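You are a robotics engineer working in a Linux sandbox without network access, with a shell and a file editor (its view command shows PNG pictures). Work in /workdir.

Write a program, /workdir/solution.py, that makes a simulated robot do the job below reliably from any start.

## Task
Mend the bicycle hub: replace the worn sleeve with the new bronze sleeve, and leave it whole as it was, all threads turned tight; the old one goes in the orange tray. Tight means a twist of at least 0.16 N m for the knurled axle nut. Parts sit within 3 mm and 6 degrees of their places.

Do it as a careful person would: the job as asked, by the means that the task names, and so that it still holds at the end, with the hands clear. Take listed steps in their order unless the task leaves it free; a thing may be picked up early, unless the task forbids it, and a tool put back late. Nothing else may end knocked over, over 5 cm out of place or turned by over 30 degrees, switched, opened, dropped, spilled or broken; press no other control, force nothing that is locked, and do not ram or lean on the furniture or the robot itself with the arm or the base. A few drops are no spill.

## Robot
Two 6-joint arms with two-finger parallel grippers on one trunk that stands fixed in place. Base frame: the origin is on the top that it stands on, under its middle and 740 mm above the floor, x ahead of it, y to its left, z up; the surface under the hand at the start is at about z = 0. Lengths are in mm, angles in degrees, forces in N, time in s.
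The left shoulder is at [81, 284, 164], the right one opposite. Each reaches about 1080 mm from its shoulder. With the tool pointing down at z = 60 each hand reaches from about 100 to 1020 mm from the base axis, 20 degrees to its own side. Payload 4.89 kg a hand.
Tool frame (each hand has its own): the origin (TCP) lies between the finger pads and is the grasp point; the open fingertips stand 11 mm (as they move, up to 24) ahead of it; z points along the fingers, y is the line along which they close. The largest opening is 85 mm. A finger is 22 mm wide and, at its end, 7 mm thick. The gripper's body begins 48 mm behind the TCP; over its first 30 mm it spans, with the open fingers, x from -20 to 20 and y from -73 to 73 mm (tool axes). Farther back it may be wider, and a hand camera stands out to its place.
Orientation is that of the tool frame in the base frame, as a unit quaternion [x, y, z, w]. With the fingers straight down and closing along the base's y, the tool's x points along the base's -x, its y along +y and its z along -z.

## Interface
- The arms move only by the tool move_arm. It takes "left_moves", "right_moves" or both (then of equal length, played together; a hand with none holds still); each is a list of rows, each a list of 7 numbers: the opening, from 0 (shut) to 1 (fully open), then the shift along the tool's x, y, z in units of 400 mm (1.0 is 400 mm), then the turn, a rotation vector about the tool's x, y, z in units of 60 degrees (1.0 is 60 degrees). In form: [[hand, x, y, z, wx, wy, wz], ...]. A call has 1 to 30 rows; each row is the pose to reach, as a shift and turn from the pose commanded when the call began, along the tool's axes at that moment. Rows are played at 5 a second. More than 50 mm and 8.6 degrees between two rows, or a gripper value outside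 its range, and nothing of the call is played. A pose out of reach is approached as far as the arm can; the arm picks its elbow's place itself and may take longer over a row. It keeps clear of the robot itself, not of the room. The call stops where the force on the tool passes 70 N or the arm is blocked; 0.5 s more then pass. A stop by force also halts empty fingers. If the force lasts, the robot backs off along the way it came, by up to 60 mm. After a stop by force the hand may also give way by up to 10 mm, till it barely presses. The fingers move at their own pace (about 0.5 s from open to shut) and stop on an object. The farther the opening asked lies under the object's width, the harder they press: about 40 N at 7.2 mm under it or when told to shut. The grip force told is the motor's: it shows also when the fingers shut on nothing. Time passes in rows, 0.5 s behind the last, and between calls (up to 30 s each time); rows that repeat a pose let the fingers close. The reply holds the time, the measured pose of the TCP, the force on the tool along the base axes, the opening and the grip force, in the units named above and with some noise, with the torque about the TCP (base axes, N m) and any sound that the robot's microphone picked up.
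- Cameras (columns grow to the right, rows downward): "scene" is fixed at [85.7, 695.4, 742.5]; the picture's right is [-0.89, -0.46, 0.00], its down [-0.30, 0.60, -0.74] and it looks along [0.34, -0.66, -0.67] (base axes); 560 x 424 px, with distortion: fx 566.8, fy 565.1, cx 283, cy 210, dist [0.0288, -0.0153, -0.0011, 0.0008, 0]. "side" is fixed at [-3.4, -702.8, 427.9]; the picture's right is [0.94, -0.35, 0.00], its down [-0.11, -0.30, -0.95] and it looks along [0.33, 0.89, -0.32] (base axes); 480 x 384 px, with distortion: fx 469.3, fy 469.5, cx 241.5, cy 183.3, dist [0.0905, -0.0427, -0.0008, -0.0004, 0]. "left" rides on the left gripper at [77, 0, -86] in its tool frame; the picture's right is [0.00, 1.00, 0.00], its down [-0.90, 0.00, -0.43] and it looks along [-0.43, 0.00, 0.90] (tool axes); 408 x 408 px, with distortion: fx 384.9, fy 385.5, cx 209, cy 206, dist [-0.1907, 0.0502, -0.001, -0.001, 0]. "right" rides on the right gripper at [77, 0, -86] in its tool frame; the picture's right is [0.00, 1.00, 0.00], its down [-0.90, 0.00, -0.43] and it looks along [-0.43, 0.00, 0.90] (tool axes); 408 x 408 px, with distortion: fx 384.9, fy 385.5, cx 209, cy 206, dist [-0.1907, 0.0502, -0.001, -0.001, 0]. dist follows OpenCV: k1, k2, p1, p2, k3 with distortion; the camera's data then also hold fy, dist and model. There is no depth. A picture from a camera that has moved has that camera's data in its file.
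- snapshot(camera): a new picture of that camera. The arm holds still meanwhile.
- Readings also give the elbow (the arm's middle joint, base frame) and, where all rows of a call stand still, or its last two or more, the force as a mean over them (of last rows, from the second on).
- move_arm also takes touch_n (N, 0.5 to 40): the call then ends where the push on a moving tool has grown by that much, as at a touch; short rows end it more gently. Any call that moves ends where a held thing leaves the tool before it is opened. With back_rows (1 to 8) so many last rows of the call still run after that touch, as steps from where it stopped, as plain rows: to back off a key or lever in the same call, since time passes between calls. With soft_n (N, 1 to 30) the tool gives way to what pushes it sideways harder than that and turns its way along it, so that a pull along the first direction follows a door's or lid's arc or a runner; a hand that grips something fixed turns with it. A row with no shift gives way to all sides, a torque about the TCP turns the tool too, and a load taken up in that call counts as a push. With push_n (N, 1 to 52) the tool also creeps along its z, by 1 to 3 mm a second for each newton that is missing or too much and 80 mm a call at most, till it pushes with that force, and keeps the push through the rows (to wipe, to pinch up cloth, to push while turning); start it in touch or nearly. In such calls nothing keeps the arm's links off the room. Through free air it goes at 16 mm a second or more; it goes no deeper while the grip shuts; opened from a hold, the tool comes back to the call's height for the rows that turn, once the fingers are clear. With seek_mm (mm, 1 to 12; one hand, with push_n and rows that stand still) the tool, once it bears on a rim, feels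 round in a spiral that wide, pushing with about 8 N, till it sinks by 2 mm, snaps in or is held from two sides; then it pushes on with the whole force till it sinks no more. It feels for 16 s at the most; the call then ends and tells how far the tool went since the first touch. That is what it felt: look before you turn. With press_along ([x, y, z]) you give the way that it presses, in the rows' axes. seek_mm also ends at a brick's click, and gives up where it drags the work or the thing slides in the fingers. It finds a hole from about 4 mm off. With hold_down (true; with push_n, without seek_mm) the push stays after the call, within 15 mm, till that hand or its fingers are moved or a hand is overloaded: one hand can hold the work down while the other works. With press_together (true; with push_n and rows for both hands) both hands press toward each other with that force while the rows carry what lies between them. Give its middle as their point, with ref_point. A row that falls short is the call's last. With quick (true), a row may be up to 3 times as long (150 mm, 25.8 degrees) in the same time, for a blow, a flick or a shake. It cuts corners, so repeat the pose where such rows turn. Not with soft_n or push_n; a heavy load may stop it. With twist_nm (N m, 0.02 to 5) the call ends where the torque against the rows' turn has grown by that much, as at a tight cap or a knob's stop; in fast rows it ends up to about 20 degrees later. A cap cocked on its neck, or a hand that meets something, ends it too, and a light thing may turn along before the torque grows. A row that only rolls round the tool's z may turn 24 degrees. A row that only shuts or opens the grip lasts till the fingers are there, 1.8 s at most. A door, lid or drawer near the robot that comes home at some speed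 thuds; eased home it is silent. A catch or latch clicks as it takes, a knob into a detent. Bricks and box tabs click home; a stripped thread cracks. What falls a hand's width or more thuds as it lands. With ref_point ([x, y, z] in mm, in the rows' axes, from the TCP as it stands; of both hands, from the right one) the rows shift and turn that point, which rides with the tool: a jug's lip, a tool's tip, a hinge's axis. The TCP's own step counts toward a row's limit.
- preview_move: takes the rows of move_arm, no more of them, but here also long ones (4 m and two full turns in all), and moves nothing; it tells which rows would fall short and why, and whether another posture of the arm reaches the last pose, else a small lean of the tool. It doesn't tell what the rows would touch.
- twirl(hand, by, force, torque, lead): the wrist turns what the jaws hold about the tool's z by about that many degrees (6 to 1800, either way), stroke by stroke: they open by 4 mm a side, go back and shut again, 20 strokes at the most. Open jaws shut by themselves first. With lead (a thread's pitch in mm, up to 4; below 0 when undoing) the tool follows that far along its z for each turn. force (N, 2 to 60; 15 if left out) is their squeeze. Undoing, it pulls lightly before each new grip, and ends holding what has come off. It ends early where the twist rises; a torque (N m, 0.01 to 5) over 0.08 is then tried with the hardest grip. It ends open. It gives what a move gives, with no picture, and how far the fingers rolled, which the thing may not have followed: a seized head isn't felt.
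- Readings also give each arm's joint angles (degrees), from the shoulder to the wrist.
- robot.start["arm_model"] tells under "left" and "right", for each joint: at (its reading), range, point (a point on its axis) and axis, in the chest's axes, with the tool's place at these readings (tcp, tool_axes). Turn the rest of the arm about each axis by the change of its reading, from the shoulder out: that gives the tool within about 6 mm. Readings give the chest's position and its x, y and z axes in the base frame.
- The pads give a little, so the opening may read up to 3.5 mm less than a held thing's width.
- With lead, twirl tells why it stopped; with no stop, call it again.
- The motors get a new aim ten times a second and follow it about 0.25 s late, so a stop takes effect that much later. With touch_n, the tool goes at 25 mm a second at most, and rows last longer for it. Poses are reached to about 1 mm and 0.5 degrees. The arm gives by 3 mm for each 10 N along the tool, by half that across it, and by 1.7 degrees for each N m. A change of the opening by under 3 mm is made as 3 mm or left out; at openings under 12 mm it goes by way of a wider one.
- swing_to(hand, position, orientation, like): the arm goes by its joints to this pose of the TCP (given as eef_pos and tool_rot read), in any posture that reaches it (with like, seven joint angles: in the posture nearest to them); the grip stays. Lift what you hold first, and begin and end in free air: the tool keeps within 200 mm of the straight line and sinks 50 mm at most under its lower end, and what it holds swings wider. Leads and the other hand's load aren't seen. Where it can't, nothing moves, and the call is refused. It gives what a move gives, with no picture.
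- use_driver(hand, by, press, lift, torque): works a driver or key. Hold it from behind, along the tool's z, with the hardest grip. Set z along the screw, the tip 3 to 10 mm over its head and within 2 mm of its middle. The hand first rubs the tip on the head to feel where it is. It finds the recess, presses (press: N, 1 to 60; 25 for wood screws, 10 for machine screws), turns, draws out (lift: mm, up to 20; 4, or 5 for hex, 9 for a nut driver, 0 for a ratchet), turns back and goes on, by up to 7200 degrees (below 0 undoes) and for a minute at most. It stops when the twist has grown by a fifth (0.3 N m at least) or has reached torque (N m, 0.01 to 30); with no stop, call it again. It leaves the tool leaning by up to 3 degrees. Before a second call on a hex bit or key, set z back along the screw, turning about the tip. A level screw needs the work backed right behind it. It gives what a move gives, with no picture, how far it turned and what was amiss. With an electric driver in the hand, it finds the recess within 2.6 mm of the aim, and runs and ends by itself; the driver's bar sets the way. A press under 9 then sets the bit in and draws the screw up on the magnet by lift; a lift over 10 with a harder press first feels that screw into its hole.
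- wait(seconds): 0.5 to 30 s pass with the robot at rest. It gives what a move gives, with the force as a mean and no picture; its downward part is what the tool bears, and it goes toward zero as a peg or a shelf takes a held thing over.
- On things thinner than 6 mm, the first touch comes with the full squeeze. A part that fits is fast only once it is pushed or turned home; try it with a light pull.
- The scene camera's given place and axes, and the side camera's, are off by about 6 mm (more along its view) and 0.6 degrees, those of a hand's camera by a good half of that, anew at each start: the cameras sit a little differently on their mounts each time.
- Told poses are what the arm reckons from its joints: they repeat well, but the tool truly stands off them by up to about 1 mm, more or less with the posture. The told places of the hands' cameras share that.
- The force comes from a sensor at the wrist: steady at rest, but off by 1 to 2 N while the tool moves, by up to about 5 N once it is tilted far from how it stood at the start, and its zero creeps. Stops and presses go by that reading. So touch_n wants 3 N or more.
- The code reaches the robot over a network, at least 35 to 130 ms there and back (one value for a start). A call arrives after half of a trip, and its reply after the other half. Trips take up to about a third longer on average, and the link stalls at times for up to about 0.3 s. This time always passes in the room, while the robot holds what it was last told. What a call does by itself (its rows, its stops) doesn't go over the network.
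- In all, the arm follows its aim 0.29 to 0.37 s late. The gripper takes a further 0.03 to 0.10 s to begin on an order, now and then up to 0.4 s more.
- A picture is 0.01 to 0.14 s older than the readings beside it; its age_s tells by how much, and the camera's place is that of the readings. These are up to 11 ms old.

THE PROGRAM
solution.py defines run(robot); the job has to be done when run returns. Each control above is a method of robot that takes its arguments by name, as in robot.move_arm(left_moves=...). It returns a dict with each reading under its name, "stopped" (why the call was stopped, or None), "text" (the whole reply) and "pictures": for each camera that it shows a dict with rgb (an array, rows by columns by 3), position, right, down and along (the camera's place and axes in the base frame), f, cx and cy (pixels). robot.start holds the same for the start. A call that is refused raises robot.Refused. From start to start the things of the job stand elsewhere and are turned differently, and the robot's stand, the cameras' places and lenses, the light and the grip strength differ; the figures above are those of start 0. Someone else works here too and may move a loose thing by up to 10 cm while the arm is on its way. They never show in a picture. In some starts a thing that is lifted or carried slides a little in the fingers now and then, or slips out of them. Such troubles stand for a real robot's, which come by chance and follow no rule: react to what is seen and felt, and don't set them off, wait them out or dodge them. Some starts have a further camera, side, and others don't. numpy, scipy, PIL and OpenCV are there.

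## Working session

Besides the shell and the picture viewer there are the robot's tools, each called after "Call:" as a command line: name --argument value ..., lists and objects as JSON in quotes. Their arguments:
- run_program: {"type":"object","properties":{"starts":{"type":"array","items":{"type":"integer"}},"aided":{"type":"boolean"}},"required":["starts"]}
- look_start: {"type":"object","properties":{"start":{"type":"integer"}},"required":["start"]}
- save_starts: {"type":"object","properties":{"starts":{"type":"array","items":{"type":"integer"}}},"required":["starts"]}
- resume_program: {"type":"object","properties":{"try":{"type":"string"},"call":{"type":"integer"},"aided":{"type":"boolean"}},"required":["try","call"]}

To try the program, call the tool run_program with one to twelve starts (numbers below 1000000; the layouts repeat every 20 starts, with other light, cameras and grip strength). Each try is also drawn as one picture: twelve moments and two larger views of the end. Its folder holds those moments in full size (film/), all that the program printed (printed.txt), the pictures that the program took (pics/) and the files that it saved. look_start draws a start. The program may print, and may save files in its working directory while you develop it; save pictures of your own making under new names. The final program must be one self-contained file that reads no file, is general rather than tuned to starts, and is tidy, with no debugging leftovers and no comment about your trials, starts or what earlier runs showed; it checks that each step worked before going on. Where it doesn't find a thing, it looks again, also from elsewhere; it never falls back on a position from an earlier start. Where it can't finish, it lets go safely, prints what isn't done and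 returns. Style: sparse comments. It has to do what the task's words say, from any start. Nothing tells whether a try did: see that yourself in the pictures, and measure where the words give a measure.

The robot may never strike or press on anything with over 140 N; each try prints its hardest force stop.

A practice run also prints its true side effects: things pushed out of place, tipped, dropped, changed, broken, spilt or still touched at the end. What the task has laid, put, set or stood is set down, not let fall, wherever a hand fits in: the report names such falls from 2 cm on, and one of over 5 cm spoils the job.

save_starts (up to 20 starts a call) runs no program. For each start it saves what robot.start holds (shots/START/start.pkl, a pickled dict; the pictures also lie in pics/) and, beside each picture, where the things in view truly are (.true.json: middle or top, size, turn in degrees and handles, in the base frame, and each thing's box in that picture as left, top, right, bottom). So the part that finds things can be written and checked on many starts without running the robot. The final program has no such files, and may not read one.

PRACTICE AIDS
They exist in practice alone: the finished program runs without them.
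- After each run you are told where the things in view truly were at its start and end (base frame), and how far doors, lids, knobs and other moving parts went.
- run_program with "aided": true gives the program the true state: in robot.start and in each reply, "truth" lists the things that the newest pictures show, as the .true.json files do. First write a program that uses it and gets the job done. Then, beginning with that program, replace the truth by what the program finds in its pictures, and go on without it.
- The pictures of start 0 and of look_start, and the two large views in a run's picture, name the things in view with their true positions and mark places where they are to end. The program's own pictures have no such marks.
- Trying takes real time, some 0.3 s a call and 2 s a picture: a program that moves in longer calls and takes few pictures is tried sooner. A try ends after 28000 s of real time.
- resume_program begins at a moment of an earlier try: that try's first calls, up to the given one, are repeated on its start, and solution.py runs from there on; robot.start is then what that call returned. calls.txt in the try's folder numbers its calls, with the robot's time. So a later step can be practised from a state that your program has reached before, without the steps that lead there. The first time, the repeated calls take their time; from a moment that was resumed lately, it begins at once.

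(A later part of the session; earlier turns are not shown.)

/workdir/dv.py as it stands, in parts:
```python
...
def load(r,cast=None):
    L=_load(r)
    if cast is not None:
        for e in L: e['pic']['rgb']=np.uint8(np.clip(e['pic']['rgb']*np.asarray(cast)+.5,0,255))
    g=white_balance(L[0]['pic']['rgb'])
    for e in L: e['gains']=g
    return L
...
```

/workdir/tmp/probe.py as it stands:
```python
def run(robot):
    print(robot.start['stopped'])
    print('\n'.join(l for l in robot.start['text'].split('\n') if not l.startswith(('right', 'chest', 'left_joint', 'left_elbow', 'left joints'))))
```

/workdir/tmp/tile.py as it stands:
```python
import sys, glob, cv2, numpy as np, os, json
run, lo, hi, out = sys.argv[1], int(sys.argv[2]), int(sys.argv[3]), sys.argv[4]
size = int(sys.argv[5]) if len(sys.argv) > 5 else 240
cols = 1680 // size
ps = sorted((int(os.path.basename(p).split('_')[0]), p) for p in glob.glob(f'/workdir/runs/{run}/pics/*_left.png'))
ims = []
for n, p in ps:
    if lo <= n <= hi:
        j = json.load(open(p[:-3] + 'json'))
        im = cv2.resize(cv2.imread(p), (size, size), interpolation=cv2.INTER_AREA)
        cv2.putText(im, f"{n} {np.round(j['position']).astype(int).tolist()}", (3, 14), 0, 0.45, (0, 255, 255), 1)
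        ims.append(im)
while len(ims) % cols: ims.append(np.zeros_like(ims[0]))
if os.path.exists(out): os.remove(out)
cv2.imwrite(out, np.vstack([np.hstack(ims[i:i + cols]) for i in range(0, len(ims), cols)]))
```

Call:
run_program --starts '[20152,31153,42154,53155,64156,75157,86158,97159,108160,119161]'

```text
start 20152: the program ran to its end; ended at 660 s after 413 calls; force stops 0; side effects: none; picture: runs/043_start20152/film.png
truly, at the start (base frame, mm): bronze sleeve middle [196.0, 223.0, 18.0], turned 111.0 degrees; hub shell middle [200.0, 97.0, 76.0], turned -90.0 degrees; sprocket middle [200.0, 97.0, 129.0], turned -90.0 degrees; knurled axle nut middle [200.0, 97.0, 147.0], turned -90.0 degrees; orange tray top [235.0, -62.0, 4.0], turned 8.0 degrees; hub leaflet middle [499.0, 110.0, 133.0], turned -107.0 degrees
truly, at the end (base frame, mm): bronze sleeve middle [200.0, 97.0, 72.0], turned 125.0 degrees; hub shell middle [200.0, 97.0, 76.0], turned -90.0 degrees; sprocket middle [200.0, 98.0, 129.0], turned -90.0 degrees; knurled axle nut middle [200.0, 97.0, 147.0], turned 62.0 degrees; worn sleeve middle [236.0, -62.0, 22.0], turned -150.0 degrees; orange tray top [235.0, -62.0, 4.0], turned 8.0 degrees; orange tray middle [235.0, -62.0, 15.0], turned 8.0 degrees; hub leaflet middle [499.0, 110.0, 133.0], turned -107.0 degrees; puncture kit middle [120.0, -930.0, 8.0], turned -6.0 degrees; valve box middle [250.0, -930.0, 8.0], turned 5.0 degrees
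the sprocket slipped out of the fingers; trying again
the bearing slipped out of the fingers; trying again
The hub is mended and the worn sleeve is in the tray.

start 31153: the program ran to its end; ended at 541 s after 333 calls; force stops 0; side effects: none; picture: runs/043_start31153/film.png
truly, at the start (base frame, mm): bronze sleeve middle [266.0, 89.0, 18.0], turned 124.0 degrees; hub shell middle [150.0, 47.0, 76.0], turned -90.0 degrees; sealed bearing middle [150.0, 47.0, 113.0], turned -90.0 degrees; sprocket middle [150.0, 47.0, 129.0], turned -90.0 degrees; knurled axle nut middle [150.0, 47.0, 147.0], turned -90.0 degrees; orange tray top [90.0, -154.0, 4.0], turned -104.0 degrees; hub leaflet middle [511.0, -18.0, 133.0], turned -102.0 degrees
truly, at the end (base frame, mm): bronze sleeve middle [149.0, 47.0, 72.0], turned 121.0 degrees; hub shell middle [150.0, 47.0, 76.0], turned -90.0 degrees; sealed bearing middle [150.0, 47.0, 113.0], turned -90.0 degrees; sprocket middle [149.0, 47.0, 129.0], turned -90.0 degrees; knurled axle nut middle [150.0, 47.0, 147.0], turned 51.0 degrees; worn sleeve middle [91.0, -153.0, 22.0], turned 45.0 degrees; orange tray top [90.0, -154.0, 4.0], turned -104.0 degrees; orange tray middle [90.0, -154.0, 15.0], turned -104.0 degrees; puncture kit middle [70.0, -980.0, 8.0], turned -6.0 degrees; valve box middle [200.0, -980.0, 8.0], turned 5.0 degrees
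The hub is mended and the worn sleeve is in the tray.

start 42154: the program ran to its end; ended at 640 s after 406 calls; force stops 0; side effects: none; picture: runs/043_start42154/film.png
truly, at the start (base frame, mm): bronze sleeve middle [371.0, -41.0, 18.0], turned 108.0 degrees; hub shell middle [250.0, 97.0, 76.0], turned -90.0 degrees; sprocket middle [250.0, 97.0, 129.0], turned -90.0 degrees; knurled axle nut middle [250.0, 97.0, 147.0], turned -90.0 degrees; orange tray top [154.0, -54.0, 4.0], turned -173.0 degrees; hub leaflet middle [591.0, 59.0, 133.0], turned -94.0 degrees
truly, at the end (base frame, mm): bronze sleeve middle [251.0, 96.0, 72.0], turned 112.0 degrees; hub shell middle [250.0, 97.0, 76.0], turned -90.0 degrees; sprocket middle [250.0, 97.0, 129.0], turned -90.0 degrees; knurled axle nut middle [250.0, 97.0, 147.0], turned 65.0 degrees; worn sleeve middle [155.0, -54.0, 22.0], turned -150.0 degrees; orange tray top [154.0, -54.0, 4.0], turned -173.0 degrees; orange tray middle [154.0, -54.0, 15.0], turned -173.0 degrees; puncture kit middle [170.0, -930.0, 8.0], turned -6.0 degrees
The hub is mended and the worn sleeve is in the tray.

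start 53155: the program ran to its end; ended at 567 s after 358 calls; force stops 0; side effects: none; picture: runs/043_start53155/film.png
truly, at the start (base frame, mm): bronze sleeve middle [165.0, 170.0, 18.0], turned -33.0 degrees; hub shell middle [250.0, 147.0, 76.0], turned -90.0 degrees; sprocket middle [250.0, 147.0, 129.0], turned -90.0 degrees; knurled axle nut middle [250.0, 147.0, 147.0], turned -90.0 degrees; orange tray top [250.0, -153.0, 4.0], turned -90.0 degrees; hub leaflet middle [535.0, 175.0, 133.0], turned -101.0 degrees
truly, at the end (base frame, mm): bronze sleeve middle [251.0, 147.0, 72.0], turned -31.0 degrees; hub shell middle [250.0, 146.0, 76.0], turned -90.0 degrees; sprocket middle [250.0, 146.0, 129.0], turned -90.0 degrees; knurled axle nut middle [250.0, 147.0, 147.0], turned 56.0 degrees; worn sleeve middle [251.0, -155.0, 22.0], turned -90.0 degrees; orange tray top [250.0, -153.0, 4.0], turned -90.0 degrees; orange tray middle [250.0, -153.0, 15.0], turned -90.0 degrees; puncture kit middle [170.0, -880.0, 8.0], turned -6.0 degrees
the bearing slipped out of the fingers; trying again
The hub is mended and the worn sleeve is in the tray.

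start 64156: the program ran to its end; ended at 545 s after 330 calls; force stops 0; side effects: none; picture: runs/043_start64156/film.png
truly, at the start (base frame, mm): bronze sleeve middle [169.0, 20.0, 18.0], turned -96.0 degrees; hub shell middle [250.0, 147.0, 76.0], turned -90.0 degrees; sprocket middle [250.0, 147.0, 129.0], turned -90.0 degrees; knurled axle nut middle [250.0, 147.0, 147.0], turned -90.0 degrees; orange tray top [250.0, -153.0, 4.0], turned -90.0 degrees; hub leaflet middle [521.0, 266.0, 133.0], turned -86.0 degrees
truly, at the end (base frame, mm): bronze sleeve middle [251.0, 146.0, 72.0], turned -92.0 degrees; hub shell middle [250.0, 147.0, 76.0], turned -90.0 degrees; sprocket middle [250.0, 147.0, 129.0], turned -90.0 degrees; knurled axle nut middle [250.0, 147.0, 147.0], turned 61.0 degrees; worn sleeve middle [252.0, -154.0, 22.0], turned -90.0 degrees; orange tray top [250.0, -153.0, 4.0], turned -90.0 degrees; orange tray middle [250.0, -153.0, 15.0], turned -90.0 degrees; puncture kit middle [170.0, -880.0, 8.0], turned -6.0 degrees
The hub is mended and the worn sleeve is in the tray.

start 75157: the program ran to its end; ended at 917 s after 553 calls; force stops 0; side effects: none; picture: runs/043_start75157/film.png
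truly, at the start (base frame, mm): bronze sleeve middle [228.0, -24.0, 18.0], turned -84.0 degrees; hub shell middle [250.0, 147.0, 76.0], turned -90.0 degrees; sprocket middle [250.0, 147.0, 129.0], turned -90.0 degrees; knurled axle nut middle [250.0, 147.0, 147.0], turned -90.0 degrees; orange tray top [250.0, -153.0, 4.0], turned -90.0 degrees; hub leaflet middle [597.0, 177.0, 133.0], turned -80.0 degrees
truly, at the end (base frame, mm): bronze sleeve middle [250.0, 148.0, 72.0], turned -86.0 degrees; hub shell middle [249.0, 148.0, 76.0], turned -90.0 degrees; sprocket middle [249.0, 147.0, 129.0], turned -90.0 degrees; knurled axle nut middle [250.0, 147.0, 147.0], turned 165.0 degrees; worn sleeve middle [251.0, -154.0, 22.0], turned -90.0 degrees; orange tray top [250.0, -154.0, 4.0], turned -90.0 degrees; orange tray middle [250.0, -154.0, 15.0], turned -90.0 degrees; puncture kit middle [170.0, -880.0, 8.0], turned -6.0 degrees
the axle nut slipped out of the fingers; trying again
the bearing slipped out of the fingers; trying again
the bearing slipped out of the fingers; trying again
The hub is mended and the worn sleeve is in the tray.

start 86158: the program ran to its end; ended at 601 s after 341 calls; force stops 0; side effects: none; picture: runs/043_start86158/film.png
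truly, at the start (base frame, mm): bronze sleeve middle [361.0, 116.0, 18.0], turned -169.0 degrees; hub shell middle [250.0, 147.0, 76.0], turned -90.0 degrees; sprocket middle [250.0, 147.0, 129.0], turned -90.0 degrees; knurled axle nut middle [250.0, 147.0, 147.0], turned -90.0 degrees; orange tray top [250.0, -153.0, 4.0], turned -90.0 degrees; hub leaflet middle [583.0, 89.0, 133.0], turned -81.0 degrees
truly, at the end (base frame, mm): bronze sleeve middle [250.0, 147.0, 72.0], turned 179.0 degrees; hub shell middle [249.0, 147.0, 76.0], turned -90.0 degrees; sprocket middle [250.0, 146.0, 129.0], turned -90.0 degrees; knurled axle nut middle [250.0, 147.0, 147.0], turned 62.0 degrees; worn sleeve middle [251.0, -153.0, 22.0], turned -90.0 degrees; orange tray top [250.0, -153.0, 4.0], turned -90.0 degrees; orange tray middle [250.0, -153.0, 15.0], turned -90.0 degrees; puncture kit middle [170.0, -880.0, 8.0], turned -6.0 degrees
The hub is mended and the worn sleeve is in the tray.

start 97159: the program ran to its end; ended at 604 s after 334 calls; force stops 0; side effects: none; picture: runs/043_start97159/film.png
truly, at the start (base frame, mm): bronze sleeve middle [96.0, 21.0, 18.0], turned -170.0 degrees; hub shell middle [250.0, 147.0, 76.0], turned -90.0 degrees; sprocket middle [250.0, 147.0, 129.0], turned -90.0 degrees; knurled axle nut middle [250.0, 147.0, 147.0], turned -90.0 degrees; orange tray top [250.0, -153.0, 4.0], turned -90.0 degrees; hub leaflet middle [492.0, 209.0, 133.0], turned -72.0 degrees; orange tray middle [250.0, -153.0, 15.0], turned -90.0 degrees
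truly, at the end (base frame, mm): bronze sleeve middle [251.0, 146.0, 72.0], turned 2.0 degrees; hub shell middle [250.0, 147.0, 76.0], turned -90.0 degrees; sprocket middle [249.0, 147.0, 129.0], turned -90.0 degrees; knurled axle nut middle [250.0, 147.0, 147.0], turned 60.0 degrees; worn sleeve middle [251.0, -154.0, 22.0], turned -90.0 degrees; orange tray top [250.0, -153.0, 4.0], turned -90.0 degrees; orange tray middle [250.0, -153.0, 15.0], turned -90.0 degrees; puncture kit middle [170.0, -880.0, 8.0], turned -6.0 degrees
The hub is mended and the worn sleeve is in the tray.

start 108160: the program ran to its end; ended at 559 s after 341 calls; force stops 0; side effects: none; picture: runs/043_start108160/film.png
truly, at the start (base frame, mm): bronze sleeve middle [200.0, 27.0, 18.0], turned -47.0 degrees; hub shell middle [250.0, 147.0, 76.0], turned -90.0 degrees; sprocket middle [250.0, 147.0, 129.0], turned -90.0 degrees; knurled axle nut middle [250.0, 147.0, 147.0], turned -90.0 degrees; orange tray top [250.0, -153.0, 4.0], turned -90.0 degrees; hub leaflet middle [487.0, 104.0, 133.0], turned -74.0 degrees
truly, at the end (base frame, mm): bronze sleeve middle [249.0, 147.0, 72.0], turned -48.0 degrees; hub shell middle [250.0, 147.0, 76.0], turned -90.0 degrees; sprocket middle [251.0, 147.0, 129.0], turned -90.0 degrees; knurled axle nut middle [250.0, 147.0, 147.0], turned 63.0 degrees; worn sleeve middle [252.0, -153.0, 22.0], turned -90.0 degrees; orange tray top [250.0, -153.0, 4.0], turned -90.0 degrees; orange tray middle [250.0, -153.0, 15.0], turned -90.0 degrees; hub leaflet middle [487.0, 104.0, 133.0], turned -74.0 degrees; puncture kit middle [170.0, -880.0, 8.0], turned -6.0 degrees
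The hub is mended and the worn sleeve is in the tray.

start 119161: the program ran to its end; ended at 656 s after 404 calls; force stops 0; side effects: none; picture: runs/043_start119161/film.png
truly, at the start (base frame, mm): bronze sleeve middle [350.0, 138.0, 18.0], turned -20.0 degrees; hub shell middle [250.0, 147.0, 76.0], turned -90.0 degrees; sprocket middle [250.0, 147.0, 129.0], turned -90.0 degrees; knurled axle nut middle [250.0, 147.0, 147.0], turned -90.0 degrees; orange tray top [250.0, -153.0, 4.0], turned -90.0 degrees; hub leaflet middle [557.0, 232.0, 133.0], turned -81.0 degrees
truly, at the end (base frame, mm): bronze sleeve middle [251.0, 147.0, 72.0], turned 150.0 degrees; hub shell middle [250.0, 147.0, 76.0], turned -90.0 degrees; sprocket middle [251.0, 146.0, 129.0], turned -90.0 degrees; knurled axle nut middle [250.0, 147.0, 147.0], turned 69.0 degrees; worn sleeve middle [251.0, -152.0, 22.0], turned -90.0 degrees; orange tray top [250.0, -153.0, 4.0], turned -90.0 degrees; orange tray middle [250.0, -153.0, 15.0], turned -90.0 degrees; puncture kit middle [170.0, -880.0, 8.0], turned -6.0 degrees
the bearing slipped out of the fingers; trying again
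the bearing slipped out of the fingers; trying again
The hub is mended and the worn sleeve is in the tray.
```

```bash
cd /workdir && export OMP_NUM_THREADS=1 OPENBLAS_NUM_THREADS=1; rm -f tmp/a.png; ls runs/043_start75157/pics | grep left.png | sed 's/_left.png//' | sort -n | tr '\n' ' '; python tmp/tile.py 043_start75157 70 700 tmp/a.png 140; tail -32 runs/043_start75157/calls.txt | awk '{printf "%s:%s:%s ", $1,$2,substr($4,1,1)}'
```

```text
000 012 016 021 026 033 037 044 050 055 059 066 073 080 087 092 095 154 161 167 183 190 196 203 221 227 234 240 258 265 271 277 281 294 298 312 315 325 329 335 339 344 351 357 363 368 377 383 390 396 400 414 417 431 436 439 445 454 460 464 468 475 481 485 489 495 502 506 510 515 521 526 530 535 540 544 548 552 600 605 522:862.2:m 523:866.1:m 524:867.2:m 525:871.0:m 526:872.1:m 527:876.3:m 528:877.4:m 529:881.2:m 530:882.4:m 531:887.3:m 532:888.5:m 533:892.3:m 534:893.5:m 535:895.9:m 536:897.1:m 537:898.4:m 538:899.4:m 539:900.5:m 540:901.9:m 541:902.8:m 542:903.8:m 543:904.8:m 544:905.7:m 545:906.9:m 546:908.6:m 547:908.7:s 548:909.1:p 549:909.3:p 550:911.2:m 551:915.2:m 552:915.3:s 553:916.9:m 
```

View /workdir/tmp/a.png

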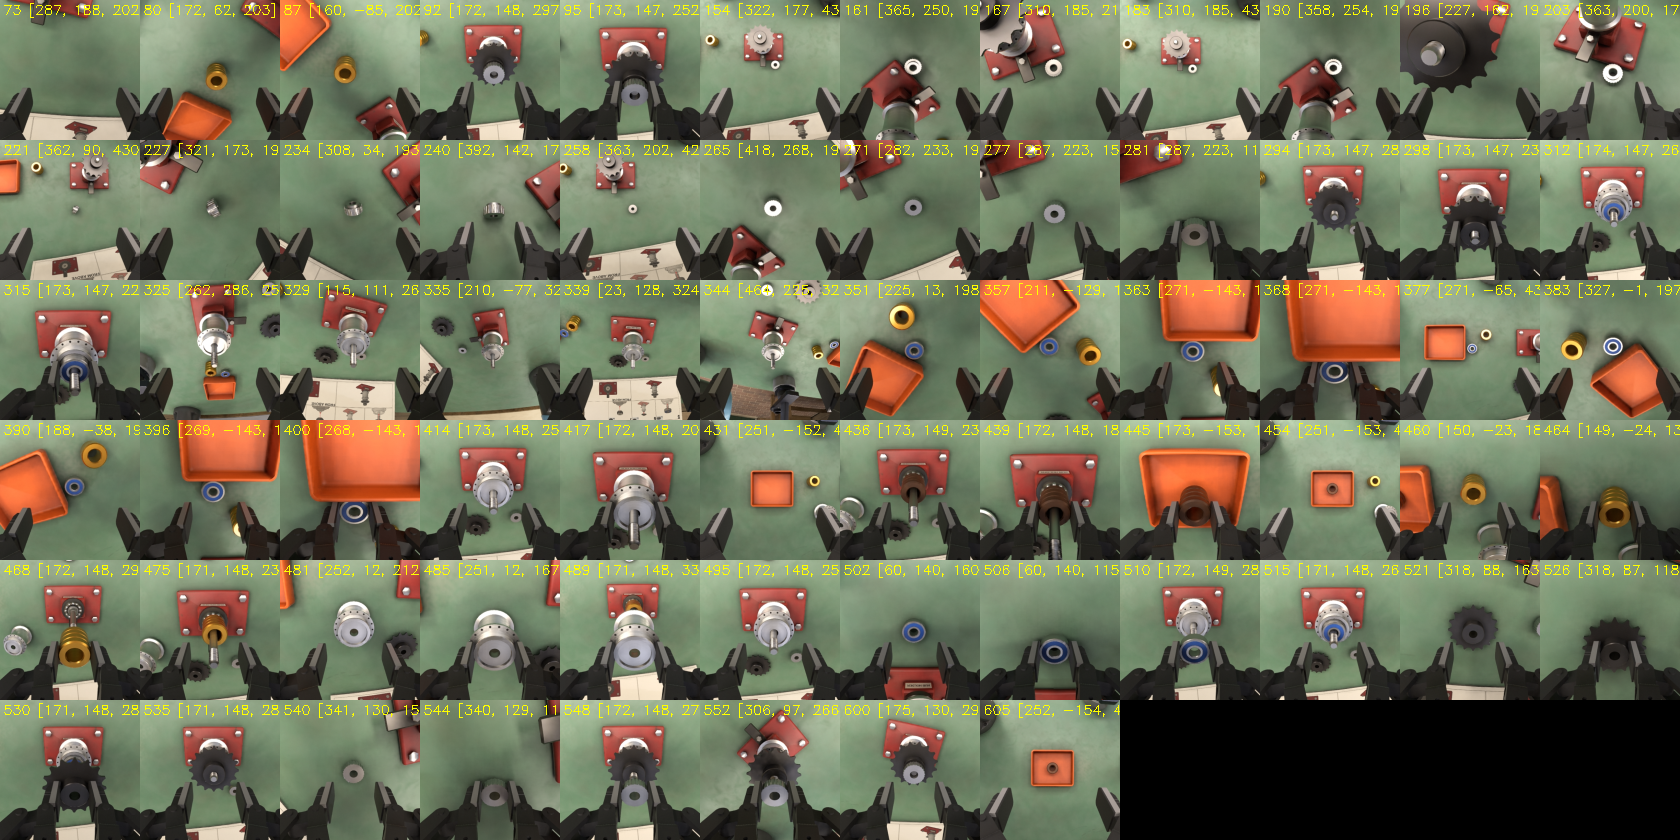

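Call:
run_program --starts '[130162,241163,352164,463165,574166,685167,796168,807169,918170,929171]'

```text
start 130162: the program ran to its end; ended at 553 s after 334 calls; force stops 0; side effects: none; picture: runs/044_start130162/film.png
truly, at the start (base frame, mm): bronze sleeve middle [392.0, -74.0, 18.0], turned 154.0 degrees; hub shell middle [300.0, 47.0, 76.0], turned -90.0 degrees; sprocket middle [300.0, 47.0, 129.0], turned -90.0 degrees; knurled axle nut middle [300.0, 47.0, 147.0], turned -90.0 degrees; orange tray top [298.0, -199.0, 4.0], turned 17.0 degrees; hub leaflet middle [652.0, -5.0, 133.0], turned -98.0 degrees; orange tray middle [298.0, -199.0, 15.0], turned 17.0 degrees
truly, at the end (base frame, mm): bronze sleeve middle [300.0, 47.0, 72.0], turned 153.0 degrees; hub shell middle [300.0, 47.0, 76.0], turned -90.0 degrees; sprocket middle [299.0, 47.0, 129.0], turned -90.0 degrees; knurled axle nut middle [300.0, 47.0, 147.0], turned 66.0 degrees; worn sleeve middle [299.0, -198.0, 22.0], turned -135.0 degrees; orange tray top [298.0, -199.0, 4.0], turned 17.0 degrees; orange tray middle [298.0, -199.0, 15.0], turned 17.0 degrees; hub leaflet middle [652.0, -5.0, 133.0], turned -98.0 degrees; puncture kit middle [220.0, -980.0, 8.0], turned -6.0 degrees
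The hub is mended and the worn sleeve is in the tray.

start 241163: the program ran to its end; ended at 625 s after 363 calls; force stops 0; side effects: none; picture: runs/044_start241163/film.png
truly, at the start (base frame, mm): bronze sleeve middle [462.0, -5.0, 18.0], turned -7.0 degrees; hub shell middle [300.0, 97.0, 76.0], turned -90.0 degrees; sprocket middle [300.0, 97.0, 129.0], turned -90.0 degrees; knurled axle nut middle [300.0, 97.0, 147.0], turned -90.0 degrees; orange tray top [300.0, -203.0, 4.0], turned -90.0 degrees; orange tray middle [300.0, -203.0, 15.0], turned -90.0 degrees; hub leaflet middle [684.0, 77.0, 133.0], turned -95.0 degrees
truly, at the end (base frame, mm): bronze sleeve middle [300.0, 96.0, 72.0], turned -1.0 degrees; hub shell middle [299.0, 96.0, 76.0], turned -90.0 degrees; sprocket middle [300.0, 96.0, 129.0], turned -90.0 degrees; knurled axle nut middle [300.0, 97.0, 147.0], turned 48.0 degrees; worn sleeve middle [301.0, -204.0, 22.0], turned -90.0 degrees; orange tray top [300.0, -203.0, 4.0], turned -90.0 degrees; orange tray middle [300.0, -203.0, 15.0], turned -90.0 degrees; puncture kit middle [220.0, -930.0, 8.0], turned -6.0 degrees
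The hub is mended and the worn sleeve is in the tray.

start 352164: the program ran to its end; ended at 568 s after 339 calls; force stops 0; side effects: none; picture: runs/044_start352164/film.png
truly, at the start (base frame, mm): bronze sleeve middle [154.0, 104.0, 18.0], turned 17.0 degrees; hub shell middle [250.0, 147.0, 76.0], turned -90.0 degrees; sprocket middle [250.0, 147.0, 129.0], turned -90.0 degrees; knurled axle nut middle [250.0, 147.0, 147.0], turned -90.0 degrees; orange tray top [276.0, -83.0, 4.0], turned -35.0 degrees; hub leaflet middle [584.0, 119.0, 133.0], turned -108.0 degrees
truly, at the end (base frame, mm): bronze sleeve middle [250.0, 147.0, 72.0], turned 18.0 degrees; hub shell middle [249.0, 147.0, 76.0], turned -90.0 degrees; sprocket middle [250.0, 148.0, 129.0], turned -90.0 degrees; knurled axle nut middle [250.0, 147.0, 147.0], turned 67.0 degrees; worn sleeve middle [278.0, -82.0, 22.0], turned -60.0 degrees; orange tray top [276.0, -83.0, 4.0], turned -35.0 degrees; orange tray middle [276.0, -83.0, 15.0], turned -35.0 degrees; hub leaflet middle [584.0, 119.0, 133.0], turned -108.0 degrees; puncture kit middle [170.0, -880.0, 8.0], turned -6.0 degrees
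The hub is mended and the worn sleeve is in the tray.

start 463165: the program ran to its end; ended at 585 s after 359 calls; force stops 0; side effects: none; picture: runs/044_start463165/film.png
truly, at the start (base frame, mm): bronze sleeve middle [238.0, -28.0, 18.0], turned -180.0 degrees; hub shell middle [200.0, 97.0, 76.0], turned -90.0 degrees; sprocket middle [200.0, 97.0, 129.0], turned -90.0 degrees; knurled axle nut middle [200.0, 97.0, 147.0], turned -90.0 degrees; orange tray top [200.0, -203.0, 4.0], turned -90.0 degrees; hub leaflet middle [533.0, 199.0, 133.0], turned -70.0 degrees
truly, at the end (base frame, mm): bronze sleeve middle [201.0, 97.0, 72.0], turned -180.0 degrees; hub shell middle [200.0, 96.0, 76.0], turned -90.0 degrees; sprocket middle [199.0, 97.0, 129.0], turned -90.0 degrees; knurled axle nut middle [200.0, 97.0, 147.0], turned 61.0 degrees; worn sleeve middle [202.0, -203.0, 22.0], turned -90.0 degrees; orange tray top [200.0, -203.0, 4.0], turned -90.0 degrees; orange tray middle [200.0, -203.0, 15.0], turned -90.0 degrees; puncture kit middle [120.0, -930.0, 8.0], turned -6.0 degrees; valve box middle [250.0, -930.0, 8.0], turned 5.0 degrees
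The hub is mended and the worn sleeve is in the tray.

start 574166: the program ran to its end; ended at 672 s after 399 calls; force stops 0; side effects: none; picture: runs/044_start574166/film.png
truly, at the start (base frame, mm): bronze sleeve middle [133.0, -2.0, 18.0], turned 147.0 degrees; hub shell middle [250.0, 147.0, 76.0], turned -90.0 degrees; sprocket middle [250.0, 147.0, 129.0], turned -90.0 degrees; knurled axle nut middle [250.0, 147.0, 147.0], turned -90.0 degrees; orange tray top [329.0, -69.0, 4.0], turned -133.0 degrees; hub leaflet middle [505.0, 244.0, 133.0], turned -91.0 degrees; orange tray middle [329.0, -69.0, 15.0], turned -133.0 degrees
truly, at the end (base frame, mm): bronze sleeve middle [251.0, 148.0, 72.0], turned -20.0 degrees; hub shell middle [251.0, 148.0, 76.0], turned -90.0 degrees; sprocket middle [250.0, 147.0, 129.0], turned -90.0 degrees; knurled axle nut middle [250.0, 147.0, 147.0], turned 50.0 degrees; worn sleeve middle [379.0, -122.0, 22.0], turned -132.0 degrees; orange tray top [361.0, -98.0, 4.0], turned -141.0 degrees; orange tray middle [361.0, -98.0, 15.0], turned -141.0 degrees; puncture kit middle [170.0, -880.0, 8.0], turned -6.0 degrees; hub leaflet middle [505.0, 244.0, 133.0], turned -91.0 degrees
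the bearing slipped out of the fingers; trying again
the hub shell slipped out of the fingers; trying again
the worn sleeve slipped out of the fingers; trying again
The hub is mended and the worn sleeve is in the tray.

start 685167: the program ran to its end; ended at 593 s after 338 calls; force stops 0; side effects: none; picture: runs/044_start685167/film.png
truly, at the start (base frame, mm): bronze sleeve middle [120.0, 153.0, 18.0], turned -67.0 degrees; hub shell middle [200.0, 147.0, 76.0], turned -90.0 degrees; sprocket middle [200.0, 147.0, 129.0], turned -90.0 degrees; knurled axle nut middle [200.0, 147.0, 147.0], turned -90.0 degrees; orange tray top [253.0, -14.0, 4.0], turned 70.0 degrees; hub leaflet middle [542.0, 86.0, 133.0], turned -100.0 degrees; orange tray middle [253.0, -14.0, 15.0], turned 70.0 degrees
truly, at the end (base frame, mm): bronze sleeve middle [200.0, 148.0, 72.0], turned -84.0 degrees; hub shell middle [200.0, 148.0, 76.0], turned -90.0 degrees; sprocket middle [199.0, 147.0, 129.0], turned -90.0 degrees; knurled axle nut middle [200.0, 147.0, 147.0], turned 71.0 degrees; worn sleeve middle [255.0, -13.0, 22.0], turned -90.0 degrees; orange tray top [253.0, -14.0, 4.0], turned 71.0 degrees; orange tray middle [253.0, -14.0, 15.0], turned 71.0 degrees; hub leaflet middle [542.0, 86.0, 133.0], turned -100.0 degrees; puncture kit middle [120.0, -880.0, 8.0], turned -6.0 degrees; brown mailer left inner wall middle [170.0, -1008.0, 2.0], turned to 0.0 degrees (shut 90.0, open 0.0); valve box middle [250.0, -880.0, 8.0], turned 5.0 degrees
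truly, parts that move: brown mailer left inner wall turns from 90 (shut) to 0 (open) degrees: 0 at the start, 0 to 0 on the way, 0 at the end
The hub is mended and the worn sleeve is in the tray.

start 796168: the program ran to its end; ended at 579 s after 338 calls; force stops 0; side effects: none; picture: runs/044_start796168/film.png
truly, at the start (base frame, mm): bronze sleeve middle [217.0, 204.0, 18.0], turned -118.0 degrees; hub shell middle [250.0, 97.0, 76.0], turned -90.0 degrees; sprocket middle [250.0, 97.0, 129.0], turned -90.0 degrees; knurled axle nut middle [250.0, 97.0, 147.0], turned -90.0 degrees; orange tray top [250.0, -203.0, 4.0], turned -90.0 degrees; hub leaflet middle [528.0, 96.0, 133.0], turned -90.0 degrees
truly, at the end (base frame, mm): bronze sleeve middle [250.0, 96.0, 72.0], turned -120.0 degrees; hub shell middle [250.0, 96.0, 76.0], turned -90.0 degrees; sprocket middle [250.0, 96.0, 129.0], turned -90.0 degrees; knurled axle nut middle [250.0, 97.0, 147.0], turned 70.0 degrees; worn sleeve middle [252.0, -204.0, 22.0], turned -90.0 degrees; orange tray top [250.0, -203.0, 4.0], turned -90.0 degrees; orange tray middle [250.0, -203.0, 15.0], turned -90.0 degrees; puncture kit middle [170.0, -930.0, 8.0], turned -6.0 degrees
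The hub is mended and the worn sleeve is in the tray.

start 807169: the program ran to its end; ended at 584 s after 333 calls; force stops 0; side effects: none; picture: runs/044_start807169/film.png
truly, at the start (base frame, mm): bronze sleeve middle [215.0, -25.0, 18.0], turned 99.0 degrees; hub shell middle [200.0, 97.0, 76.0], turned -90.0 degrees; sprocket middle [200.0, 97.0, 129.0], turned -90.0 degrees; knurled axle nut middle [200.0, 97.0, 147.0], turned -90.0 degrees; orange tray top [200.0, -203.0, 4.0], turned -90.0 degrees; hub leaflet middle [437.0, 25.0, 133.0], turned -83.0 degrees
truly, at the end (base frame, mm): hub shell middle [200.0, 96.0, 76.0], turned -90.0 degrees; sprocket middle [200.0, 96.0, 129.0], turned -90.0 degrees; knurled axle nut middle [200.0, 97.0, 147.0], turned 62.0 degrees; worn sleeve middle [202.0, -204.0, 22.0], turned -90.0 degrees; orange tray top [200.0, -203.0, 4.0], turned -90.0 degrees; orange tray middle [200.0, -203.0, 15.0], turned -90.0 degrees; hub leaflet middle [437.0, 25.0, 133.0], turned -83.0 degrees; puncture kit middle [120.0, -930.0, 8.0], turned -6.0 degrees; valve box middle [250.0, -930.0, 8.0], turned 5.0 degrees
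The hub is mended and the worn sleeve is in the tray.

start 918170: the program ran to its end; ended at 560 s after 339 calls; force stops 0; side effects: none; picture: runs/044_start918170/film.png
truly, at the start (base frame, mm): bronze sleeve middle [310.0, 168.0, 18.0], turned 29.0 degrees; hub shell middle [300.0, 47.0, 76.0], turned -90.0 degrees; sprocket middle [300.0, 47.0, 129.0], turned -90.0 degrees; knurled axle nut middle [300.0, 47.0, 147.0], turned -90.0 degrees; orange tray top [300.0, -253.0, 4.0], turned -90.0 degrees; hub leaflet middle [603.0, -77.0, 133.0], turned -98.0 degrees
truly, at the end (base frame, mm): bronze sleeve middle [300.0, 47.0, 72.0], turned 30.0 degrees; hub shell middle [300.0, 47.0, 76.0], turned -90.0 degrees; sprocket middle [299.0, 47.0, 129.0], turned -90.0 degrees; knurled axle nut middle [300.0, 47.0, 147.0], turned 66.0 degrees; worn sleeve middle [301.0, -253.0, 22.0], turned -90.0 degrees; orange tray top [300.0, -253.0, 4.0], turned -90.0 degrees; orange tray middle [300.0, -253.0, 15.0], turned -90.0 degrees; hub leaflet middle [603.0, -77.0, 133.0], turned -98.0 degrees; puncture kit middle [220.0, -980.0, 8.0], turned -6.0 degrees
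The hub is mended and the worn sleeve is in the tray.

start 929171: the program ran to its end; ended at 577 s after 342 calls; force stops 0; side effects: none; picture: runs/044_start929171/film.png
truly, at the start (base frame, mm): bronze sleeve middle [195.0, 47.0, 18.0], turned 2.0 degrees; hub shell middle [250.0, 147.0, 76.0], turned -90.0 degrees; sprocket middle [250.0, 147.0, 129.0], turned -90.0 degrees; knurled axle nut middle [250.0, 147.0, 147.0], turned -90.0 degrees; orange tray top [250.0, -153.0, 4.0], turned -90.0 degrees; hub leaflet middle [575.0, 234.0, 133.0], turned -84.0 degrees
truly, at the end (base frame, mm): bronze sleeve middle [251.0, 147.0, 72.0], turned 0.0 degrees; hub shell middle [250.0, 146.0, 76.0], turned -90.0 degrees; sprocket middle [251.0, 147.0, 129.0], turned -90.0 degrees; knurled axle nut middle [250.0, 147.0, 147.0], turned 59.0 degrees; worn sleeve middle [252.0, -153.0, 22.0], turned -90.0 degrees; orange tray top [250.0, -153.0, 4.0], turned -90.0 degrees; orange tray middle [250.0, -153.0, 15.0], turned -90.0 degrees; puncture kit middle [170.0, -880.0, 8.0], turned -6.0 degrees
The hub is mended and the worn sleeve is in the tray.
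```

View /workdir/runs/044_start574166/film.png

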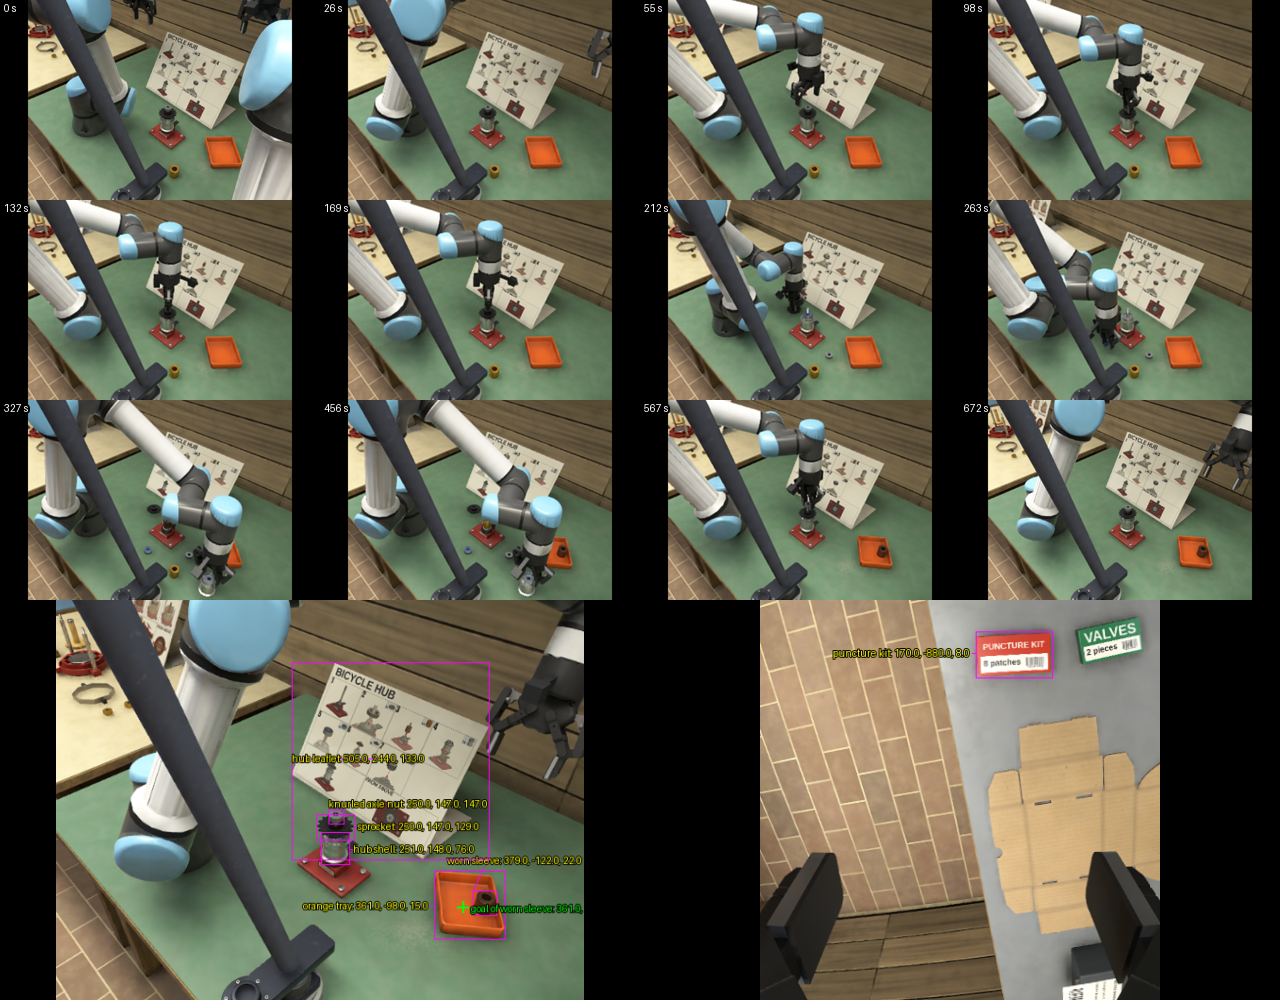

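```bash
cd /workdir && export OMP_NUM_THREADS=1 OPENBLAS_NUM_THREADS=1; rm -f tmp/a.png; python tmp/tile.py 044_start574166 0 460 tmp/a.png 168
```

```text
(no output)
```

View /workdir/tmp/a.png

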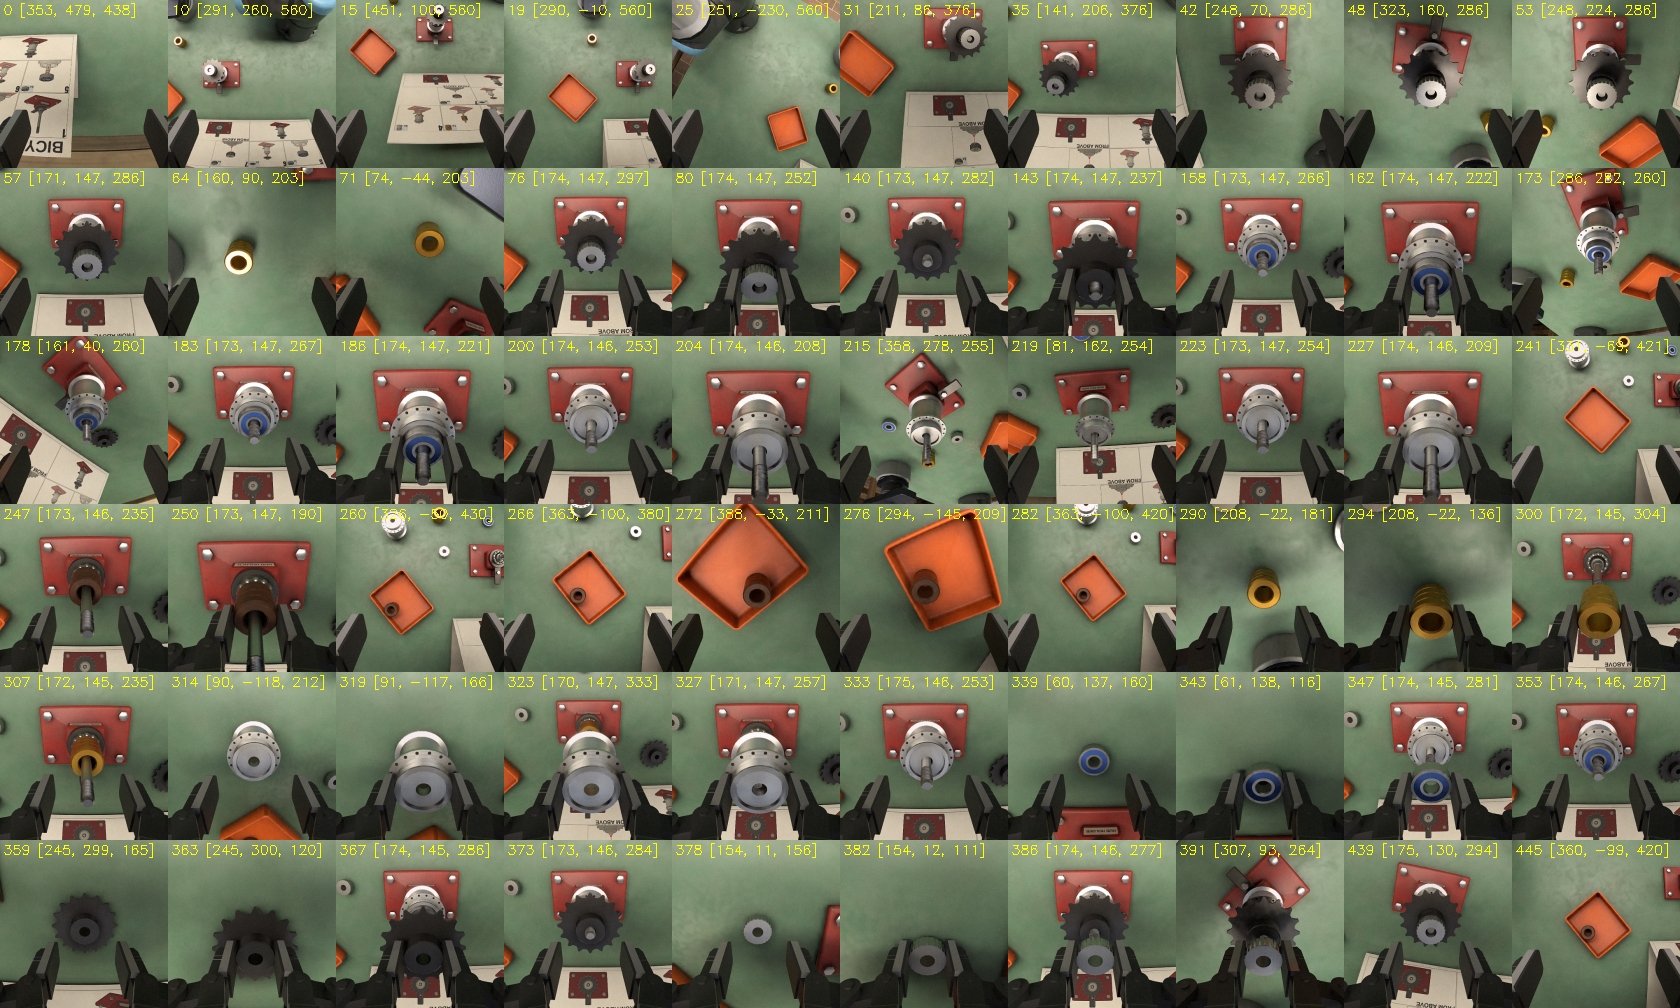

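```bash
cd /workdir && awk '$2>=335 && $2<=385 {printf "%s:%s:%s ", $1,$2,substr($4,1,1)}' runs/044_start574166/calls.txt; echo; python - <<'E'
import json,glob
for n in (241,247,250,260,266):
    j=json.load(open(glob.glob(f'/workdir/runs/044_start574166/pics/{n}_left.json')[0])); print(n,{k:j[k] for k in j if k in('t','position','time','age_s')})
E
```

```text
206:336.5:m 207:336.6:s 208:337.4:p 209:341.3:m 210:343.1:m 211:346.3:m 212:346.4:s 213:349.4:m 214:351.3:m 215:351.3:s 216:351.8:p 217:352.2:p 218:354.2:m 219:358.1:m 220:360.3:m 221:360.4:p 222:360.6:p 223:362.6:m 224:364.4:m 225:364.4:s 226:364.6:p 227:364.7:p 228:366.3:m 229:367.7:m 230:367.8:s 231:369.0:p 232:369.1:p 233:372.9:m 234:374.3:m 235:378.6:m 236:378.6:s 237:378.8:p 238:378.9:p 239:382.5:m 240:382.6:s 
241 {'position': [330.8, -69.0, 420.7], 'age_s': 0.019}
247 {'position': [173.1, 146.5, 234.8], 'age_s': 0.035}
250 {'position': [172.7, 147.0, 190.0], 'age_s': 0.027}
260 {'position': [325.8, -49.9, 430.0], 'age_s': 0.044}
266 {'position': [362.8, -99.9, 379.9], 'age_s': 0.035}
```

```bash
cd /workdir && cp tmp/probe.py solution.py
```

```text
(no output)
```

Call:
resume_program --try "044_start574166" --call 218

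```text
start 574166: the program ran to its end; ended at 354 s after 0 calls; force stops 0; side effects: coaster sleeve old is still touched; picture: runs/045_start574166/film.png
truly, at the start (base frame, mm): bronze sleeve middle [133.0, -2.0, 18.0], turned 147.0 degrees; hub shell middle [250.0, 147.0, 76.0], turned -90.0 degrees; sprocket middle [250.0, 147.0, 129.0], turned -90.0 degrees; knurled axle nut middle [250.0, 147.0, 147.0], turned -90.0 degrees; orange tray top [329.0, -69.0, 4.0], turned -133.0 degrees; hub leaflet middle [505.0, 244.0, 133.0], turned -91.0 degrees; orange tray middle [329.0, -69.0, 15.0], turned -133.0 degrees
truly, at the end (base frame, mm): ball ring middle [249.0, 147.0, 47.0], turned -93.0 degrees; bronze sleeve middle [133.0, -2.0, 18.0], turned 147.0 degrees; hub shell middle [168.0, -116.0, 34.0], turned -90.0 degrees; sealed bearing middle [137.0, 139.0, 6.0], turned -90.0 degrees; sprocket middle [322.0, 299.0, 10.0], turned -90.0 degrees; knurled axle nut middle [230.0, 11.0, 8.0], turned -75.0 degrees; worn sleeve middle [250.0, 147.0, 179.0], turned -90.0 degrees; orange tray top [329.0, -69.0, 4.0], turned -133.0 degrees; hub leaflet middle [505.0, 244.0, 133.0], turned -91.0 degrees; orange tray middle [329.0, -69.0, 15.0], turned -133.0 degrees; puncture kit middle [170.0, -880.0, 8.0], turned -6.0 degrees
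None
t: 354.2
left_eef_pos: [249.9, 146.7, 216.3]
left_tool_rot: [-0.001, 1.0, 0.002, 0.002]
left_force: [-0.1, 0.2, -2.6]
left_ft_torque: [-0.02, -0.01, 0.0]
left_gripper_width: 33.1
left_grip_force: 43.5
```

Call:
resume_program --try "044_start574166" --call 219

```text
start 574166: the program ran to its end; ended at 359 s after 0 calls; force stops 0; side effects: coaster sleeve old is still touched; picture: runs/046_start574166/film.png
truly, at the start (base frame, mm): bronze sleeve middle [133.0, -2.0, 18.0], turned 147.0 degrees; hub shell middle [250.0, 147.0, 76.0], turned -90.0 degrees; sprocket middle [250.0, 147.0, 129.0], turned -90.0 degrees; knurled axle nut middle [250.0, 147.0, 147.0], turned -90.0 degrees; orange tray top [329.0, -69.0, 4.0], turned -133.0 degrees; hub leaflet middle [505.0, 244.0, 133.0], turned -91.0 degrees; orange tray middle [329.0, -69.0, 15.0], turned -133.0 degrees
truly, at the end (base frame, mm): ball ring middle [249.0, 147.0, 47.0], turned -93.0 degrees; bronze sleeve middle [133.0, -2.0, 18.0], turned 147.0 degrees; hub shell middle [168.0, -116.0, 34.0], turned -90.0 degrees; sealed bearing middle [137.0, 139.0, 6.0], turned -90.0 degrees; sprocket middle [322.0, 299.0, 10.0], turned -90.0 degrees; knurled axle nut middle [230.0, 11.0, 8.0], turned -75.0 degrees; worn sleeve middle [331.0, -69.0, 98.0], turned -105.0 degrees; orange tray top [329.0, -69.0, 4.0], turned -133.0 degrees; orange tray middle [329.0, -69.0, 15.0], turned -133.0 degrees; hub leaflet middle [505.0, 244.0, 133.0], turned -91.0 degrees; puncture kit middle [170.0, -880.0, 8.0], turned -6.0 degrees
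None
t: 358.5
left_eef_pos: [330.7, -69.2, 131.3]
left_tool_rot: [0.13, 0.992, 0.001, 0.001]
left_force: [-0.3, 0.4, -3.1]
left_ft_torque: [-0.06, -0.01, 0.01]
left_gripper_width: 33.1
left_grip_force: 43.5
```

```bash
cd /workdir && cp tmp/solution_final.py solution.py && md5sum solution.py
```

```text
dce9efbcc7bd0d53ae1ccff760f935da  solution.py
```

```bash
cd /workdir && cp tmp/probe.py solution.py
```

```text
(no output)
```

Call:
resume_program --try "044_start574166" --call 220

```text
start 574166: the program ran to its end; ended at 361 s after 0 calls; force stops 0; side effects: coaster sleeve old is still touched; picture: runs/047_start574166/film.png
truly, at the start (base frame, mm): bronze sleeve middle [133.0, -2.0, 18.0], turned 147.0 degrees; hub shell middle [250.0, 147.0, 76.0], turned -90.0 degrees; sprocket middle [250.0, 147.0, 129.0], turned -90.0 degrees; knurled axle nut middle [250.0, 147.0, 147.0], turned -90.0 degrees; orange tray top [329.0, -69.0, 4.0], turned -133.0 degrees; hub leaflet middle [505.0, 244.0, 133.0], turned -91.0 degrees; orange tray middle [329.0, -69.0, 15.0], turned -133.0 degrees
truly, at the end (base frame, mm): ball ring middle [249.0, 147.0, 47.0], turned -93.0 degrees; bronze sleeve middle [133.0, -2.0, 18.0], turned 147.0 degrees; hub shell middle [168.0, -116.0, 34.0], turned -90.0 degrees; sealed bearing middle [137.0, 139.0, 6.0], turned -90.0 degrees; sprocket middle [322.0, 299.0, 10.0], turned -90.0 degrees; knurled axle nut middle [230.0, 11.0, 8.0], turned -75.0 degrees; worn sleeve middle [331.0, -68.0, 182.0], turned -105.0 degrees; orange tray top [329.0, -69.0, 4.0], turned -133.0 degrees; orange tray middle [329.0, -69.0, 15.0], turned -133.0 degrees; hub leaflet middle [505.0, 244.0, 133.0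], turned -91.0 degrees; puncture kit middle [170.0, -880.0, 8.0], turned -6.0 degrees
None
t: 360.7
left_eef_pos: [330.9, -68.5, 215.3]
left_tool_rot: [0.129, 0.992, 0.002, 0.001]
left_force: [0.4, 0.0, -2.9]
left_ft_torque: [0.01, 0.06, 0.01]
left_gripper_width: 33.1
left_grip_force: 43.5
```

Call:
resume_program --try "044_start574166" --call 223

```text
start 574166: the program ran to its end; ended at 363 s after 0 calls; force stops 0; side effects: coaster sleeve old is still touched; picture: runs/048_start574166/film.png
truly, at the start (base frame, mm): bronze sleeve middle [133.0, -2.0, 18.0], turned 147.0 degrees; hub shell middle [250.0, 147.0, 76.0], turned -90.0 degrees; sprocket middle [250.0, 147.0, 129.0], turned -90.0 degrees; knurled axle nut middle [250.0, 147.0, 147.0], turned -90.0 degrees; orange tray top [329.0, -69.0, 4.0], turned -133.0 degrees; hub leaflet middle [505.0, 244.0, 133.0], turned -91.0 degrees; orange tray middle [329.0, -69.0, 15.0], turned -133.0 degrees
truly, at the end (base frame, mm): ball ring middle [249.0, 147.0, 47.0], turned -93.0 degrees; bronze sleeve middle [133.0, -2.0, 18.0], turned 147.0 degrees; hub shell middle [168.0, -116.0, 34.0], turned -90.0 degrees; sealed bearing middle [137.0, 139.0, 6.0], turned -90.0 degrees; sprocket middle [322.0, 299.0, 10.0], turned -90.0 degrees; knurled axle nut middle [230.0, 11.0, 8.0], turned -75.0 degrees; worn sleeve middle [330.0, -69.0, 286.0], turned -105.0 degrees; orange tray top [329.0, -69.0, 4.0], turned -133.0 degrees; orange tray middle [329.0, -69.0, 15.0], turned -133.0 degrees; hub leaflet middle [505.0, 244.0, 133.0], turned -91.0 degrees; puncture kit middle [170.0, -880.0, 8.0], turned -6.0 degrees
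None
t: 362.9
left_eef_pos: [330.4, -69.4, 319.9]
left_tool_rot: [0.129, 0.992, 0.002, 0.001]
left_force: [0.1, -0.2, -2.5]
left_ft_torque: [0.04, 0.02, 0.0]
left_gripper_width: 33.1
left_grip_force: 43.5
```

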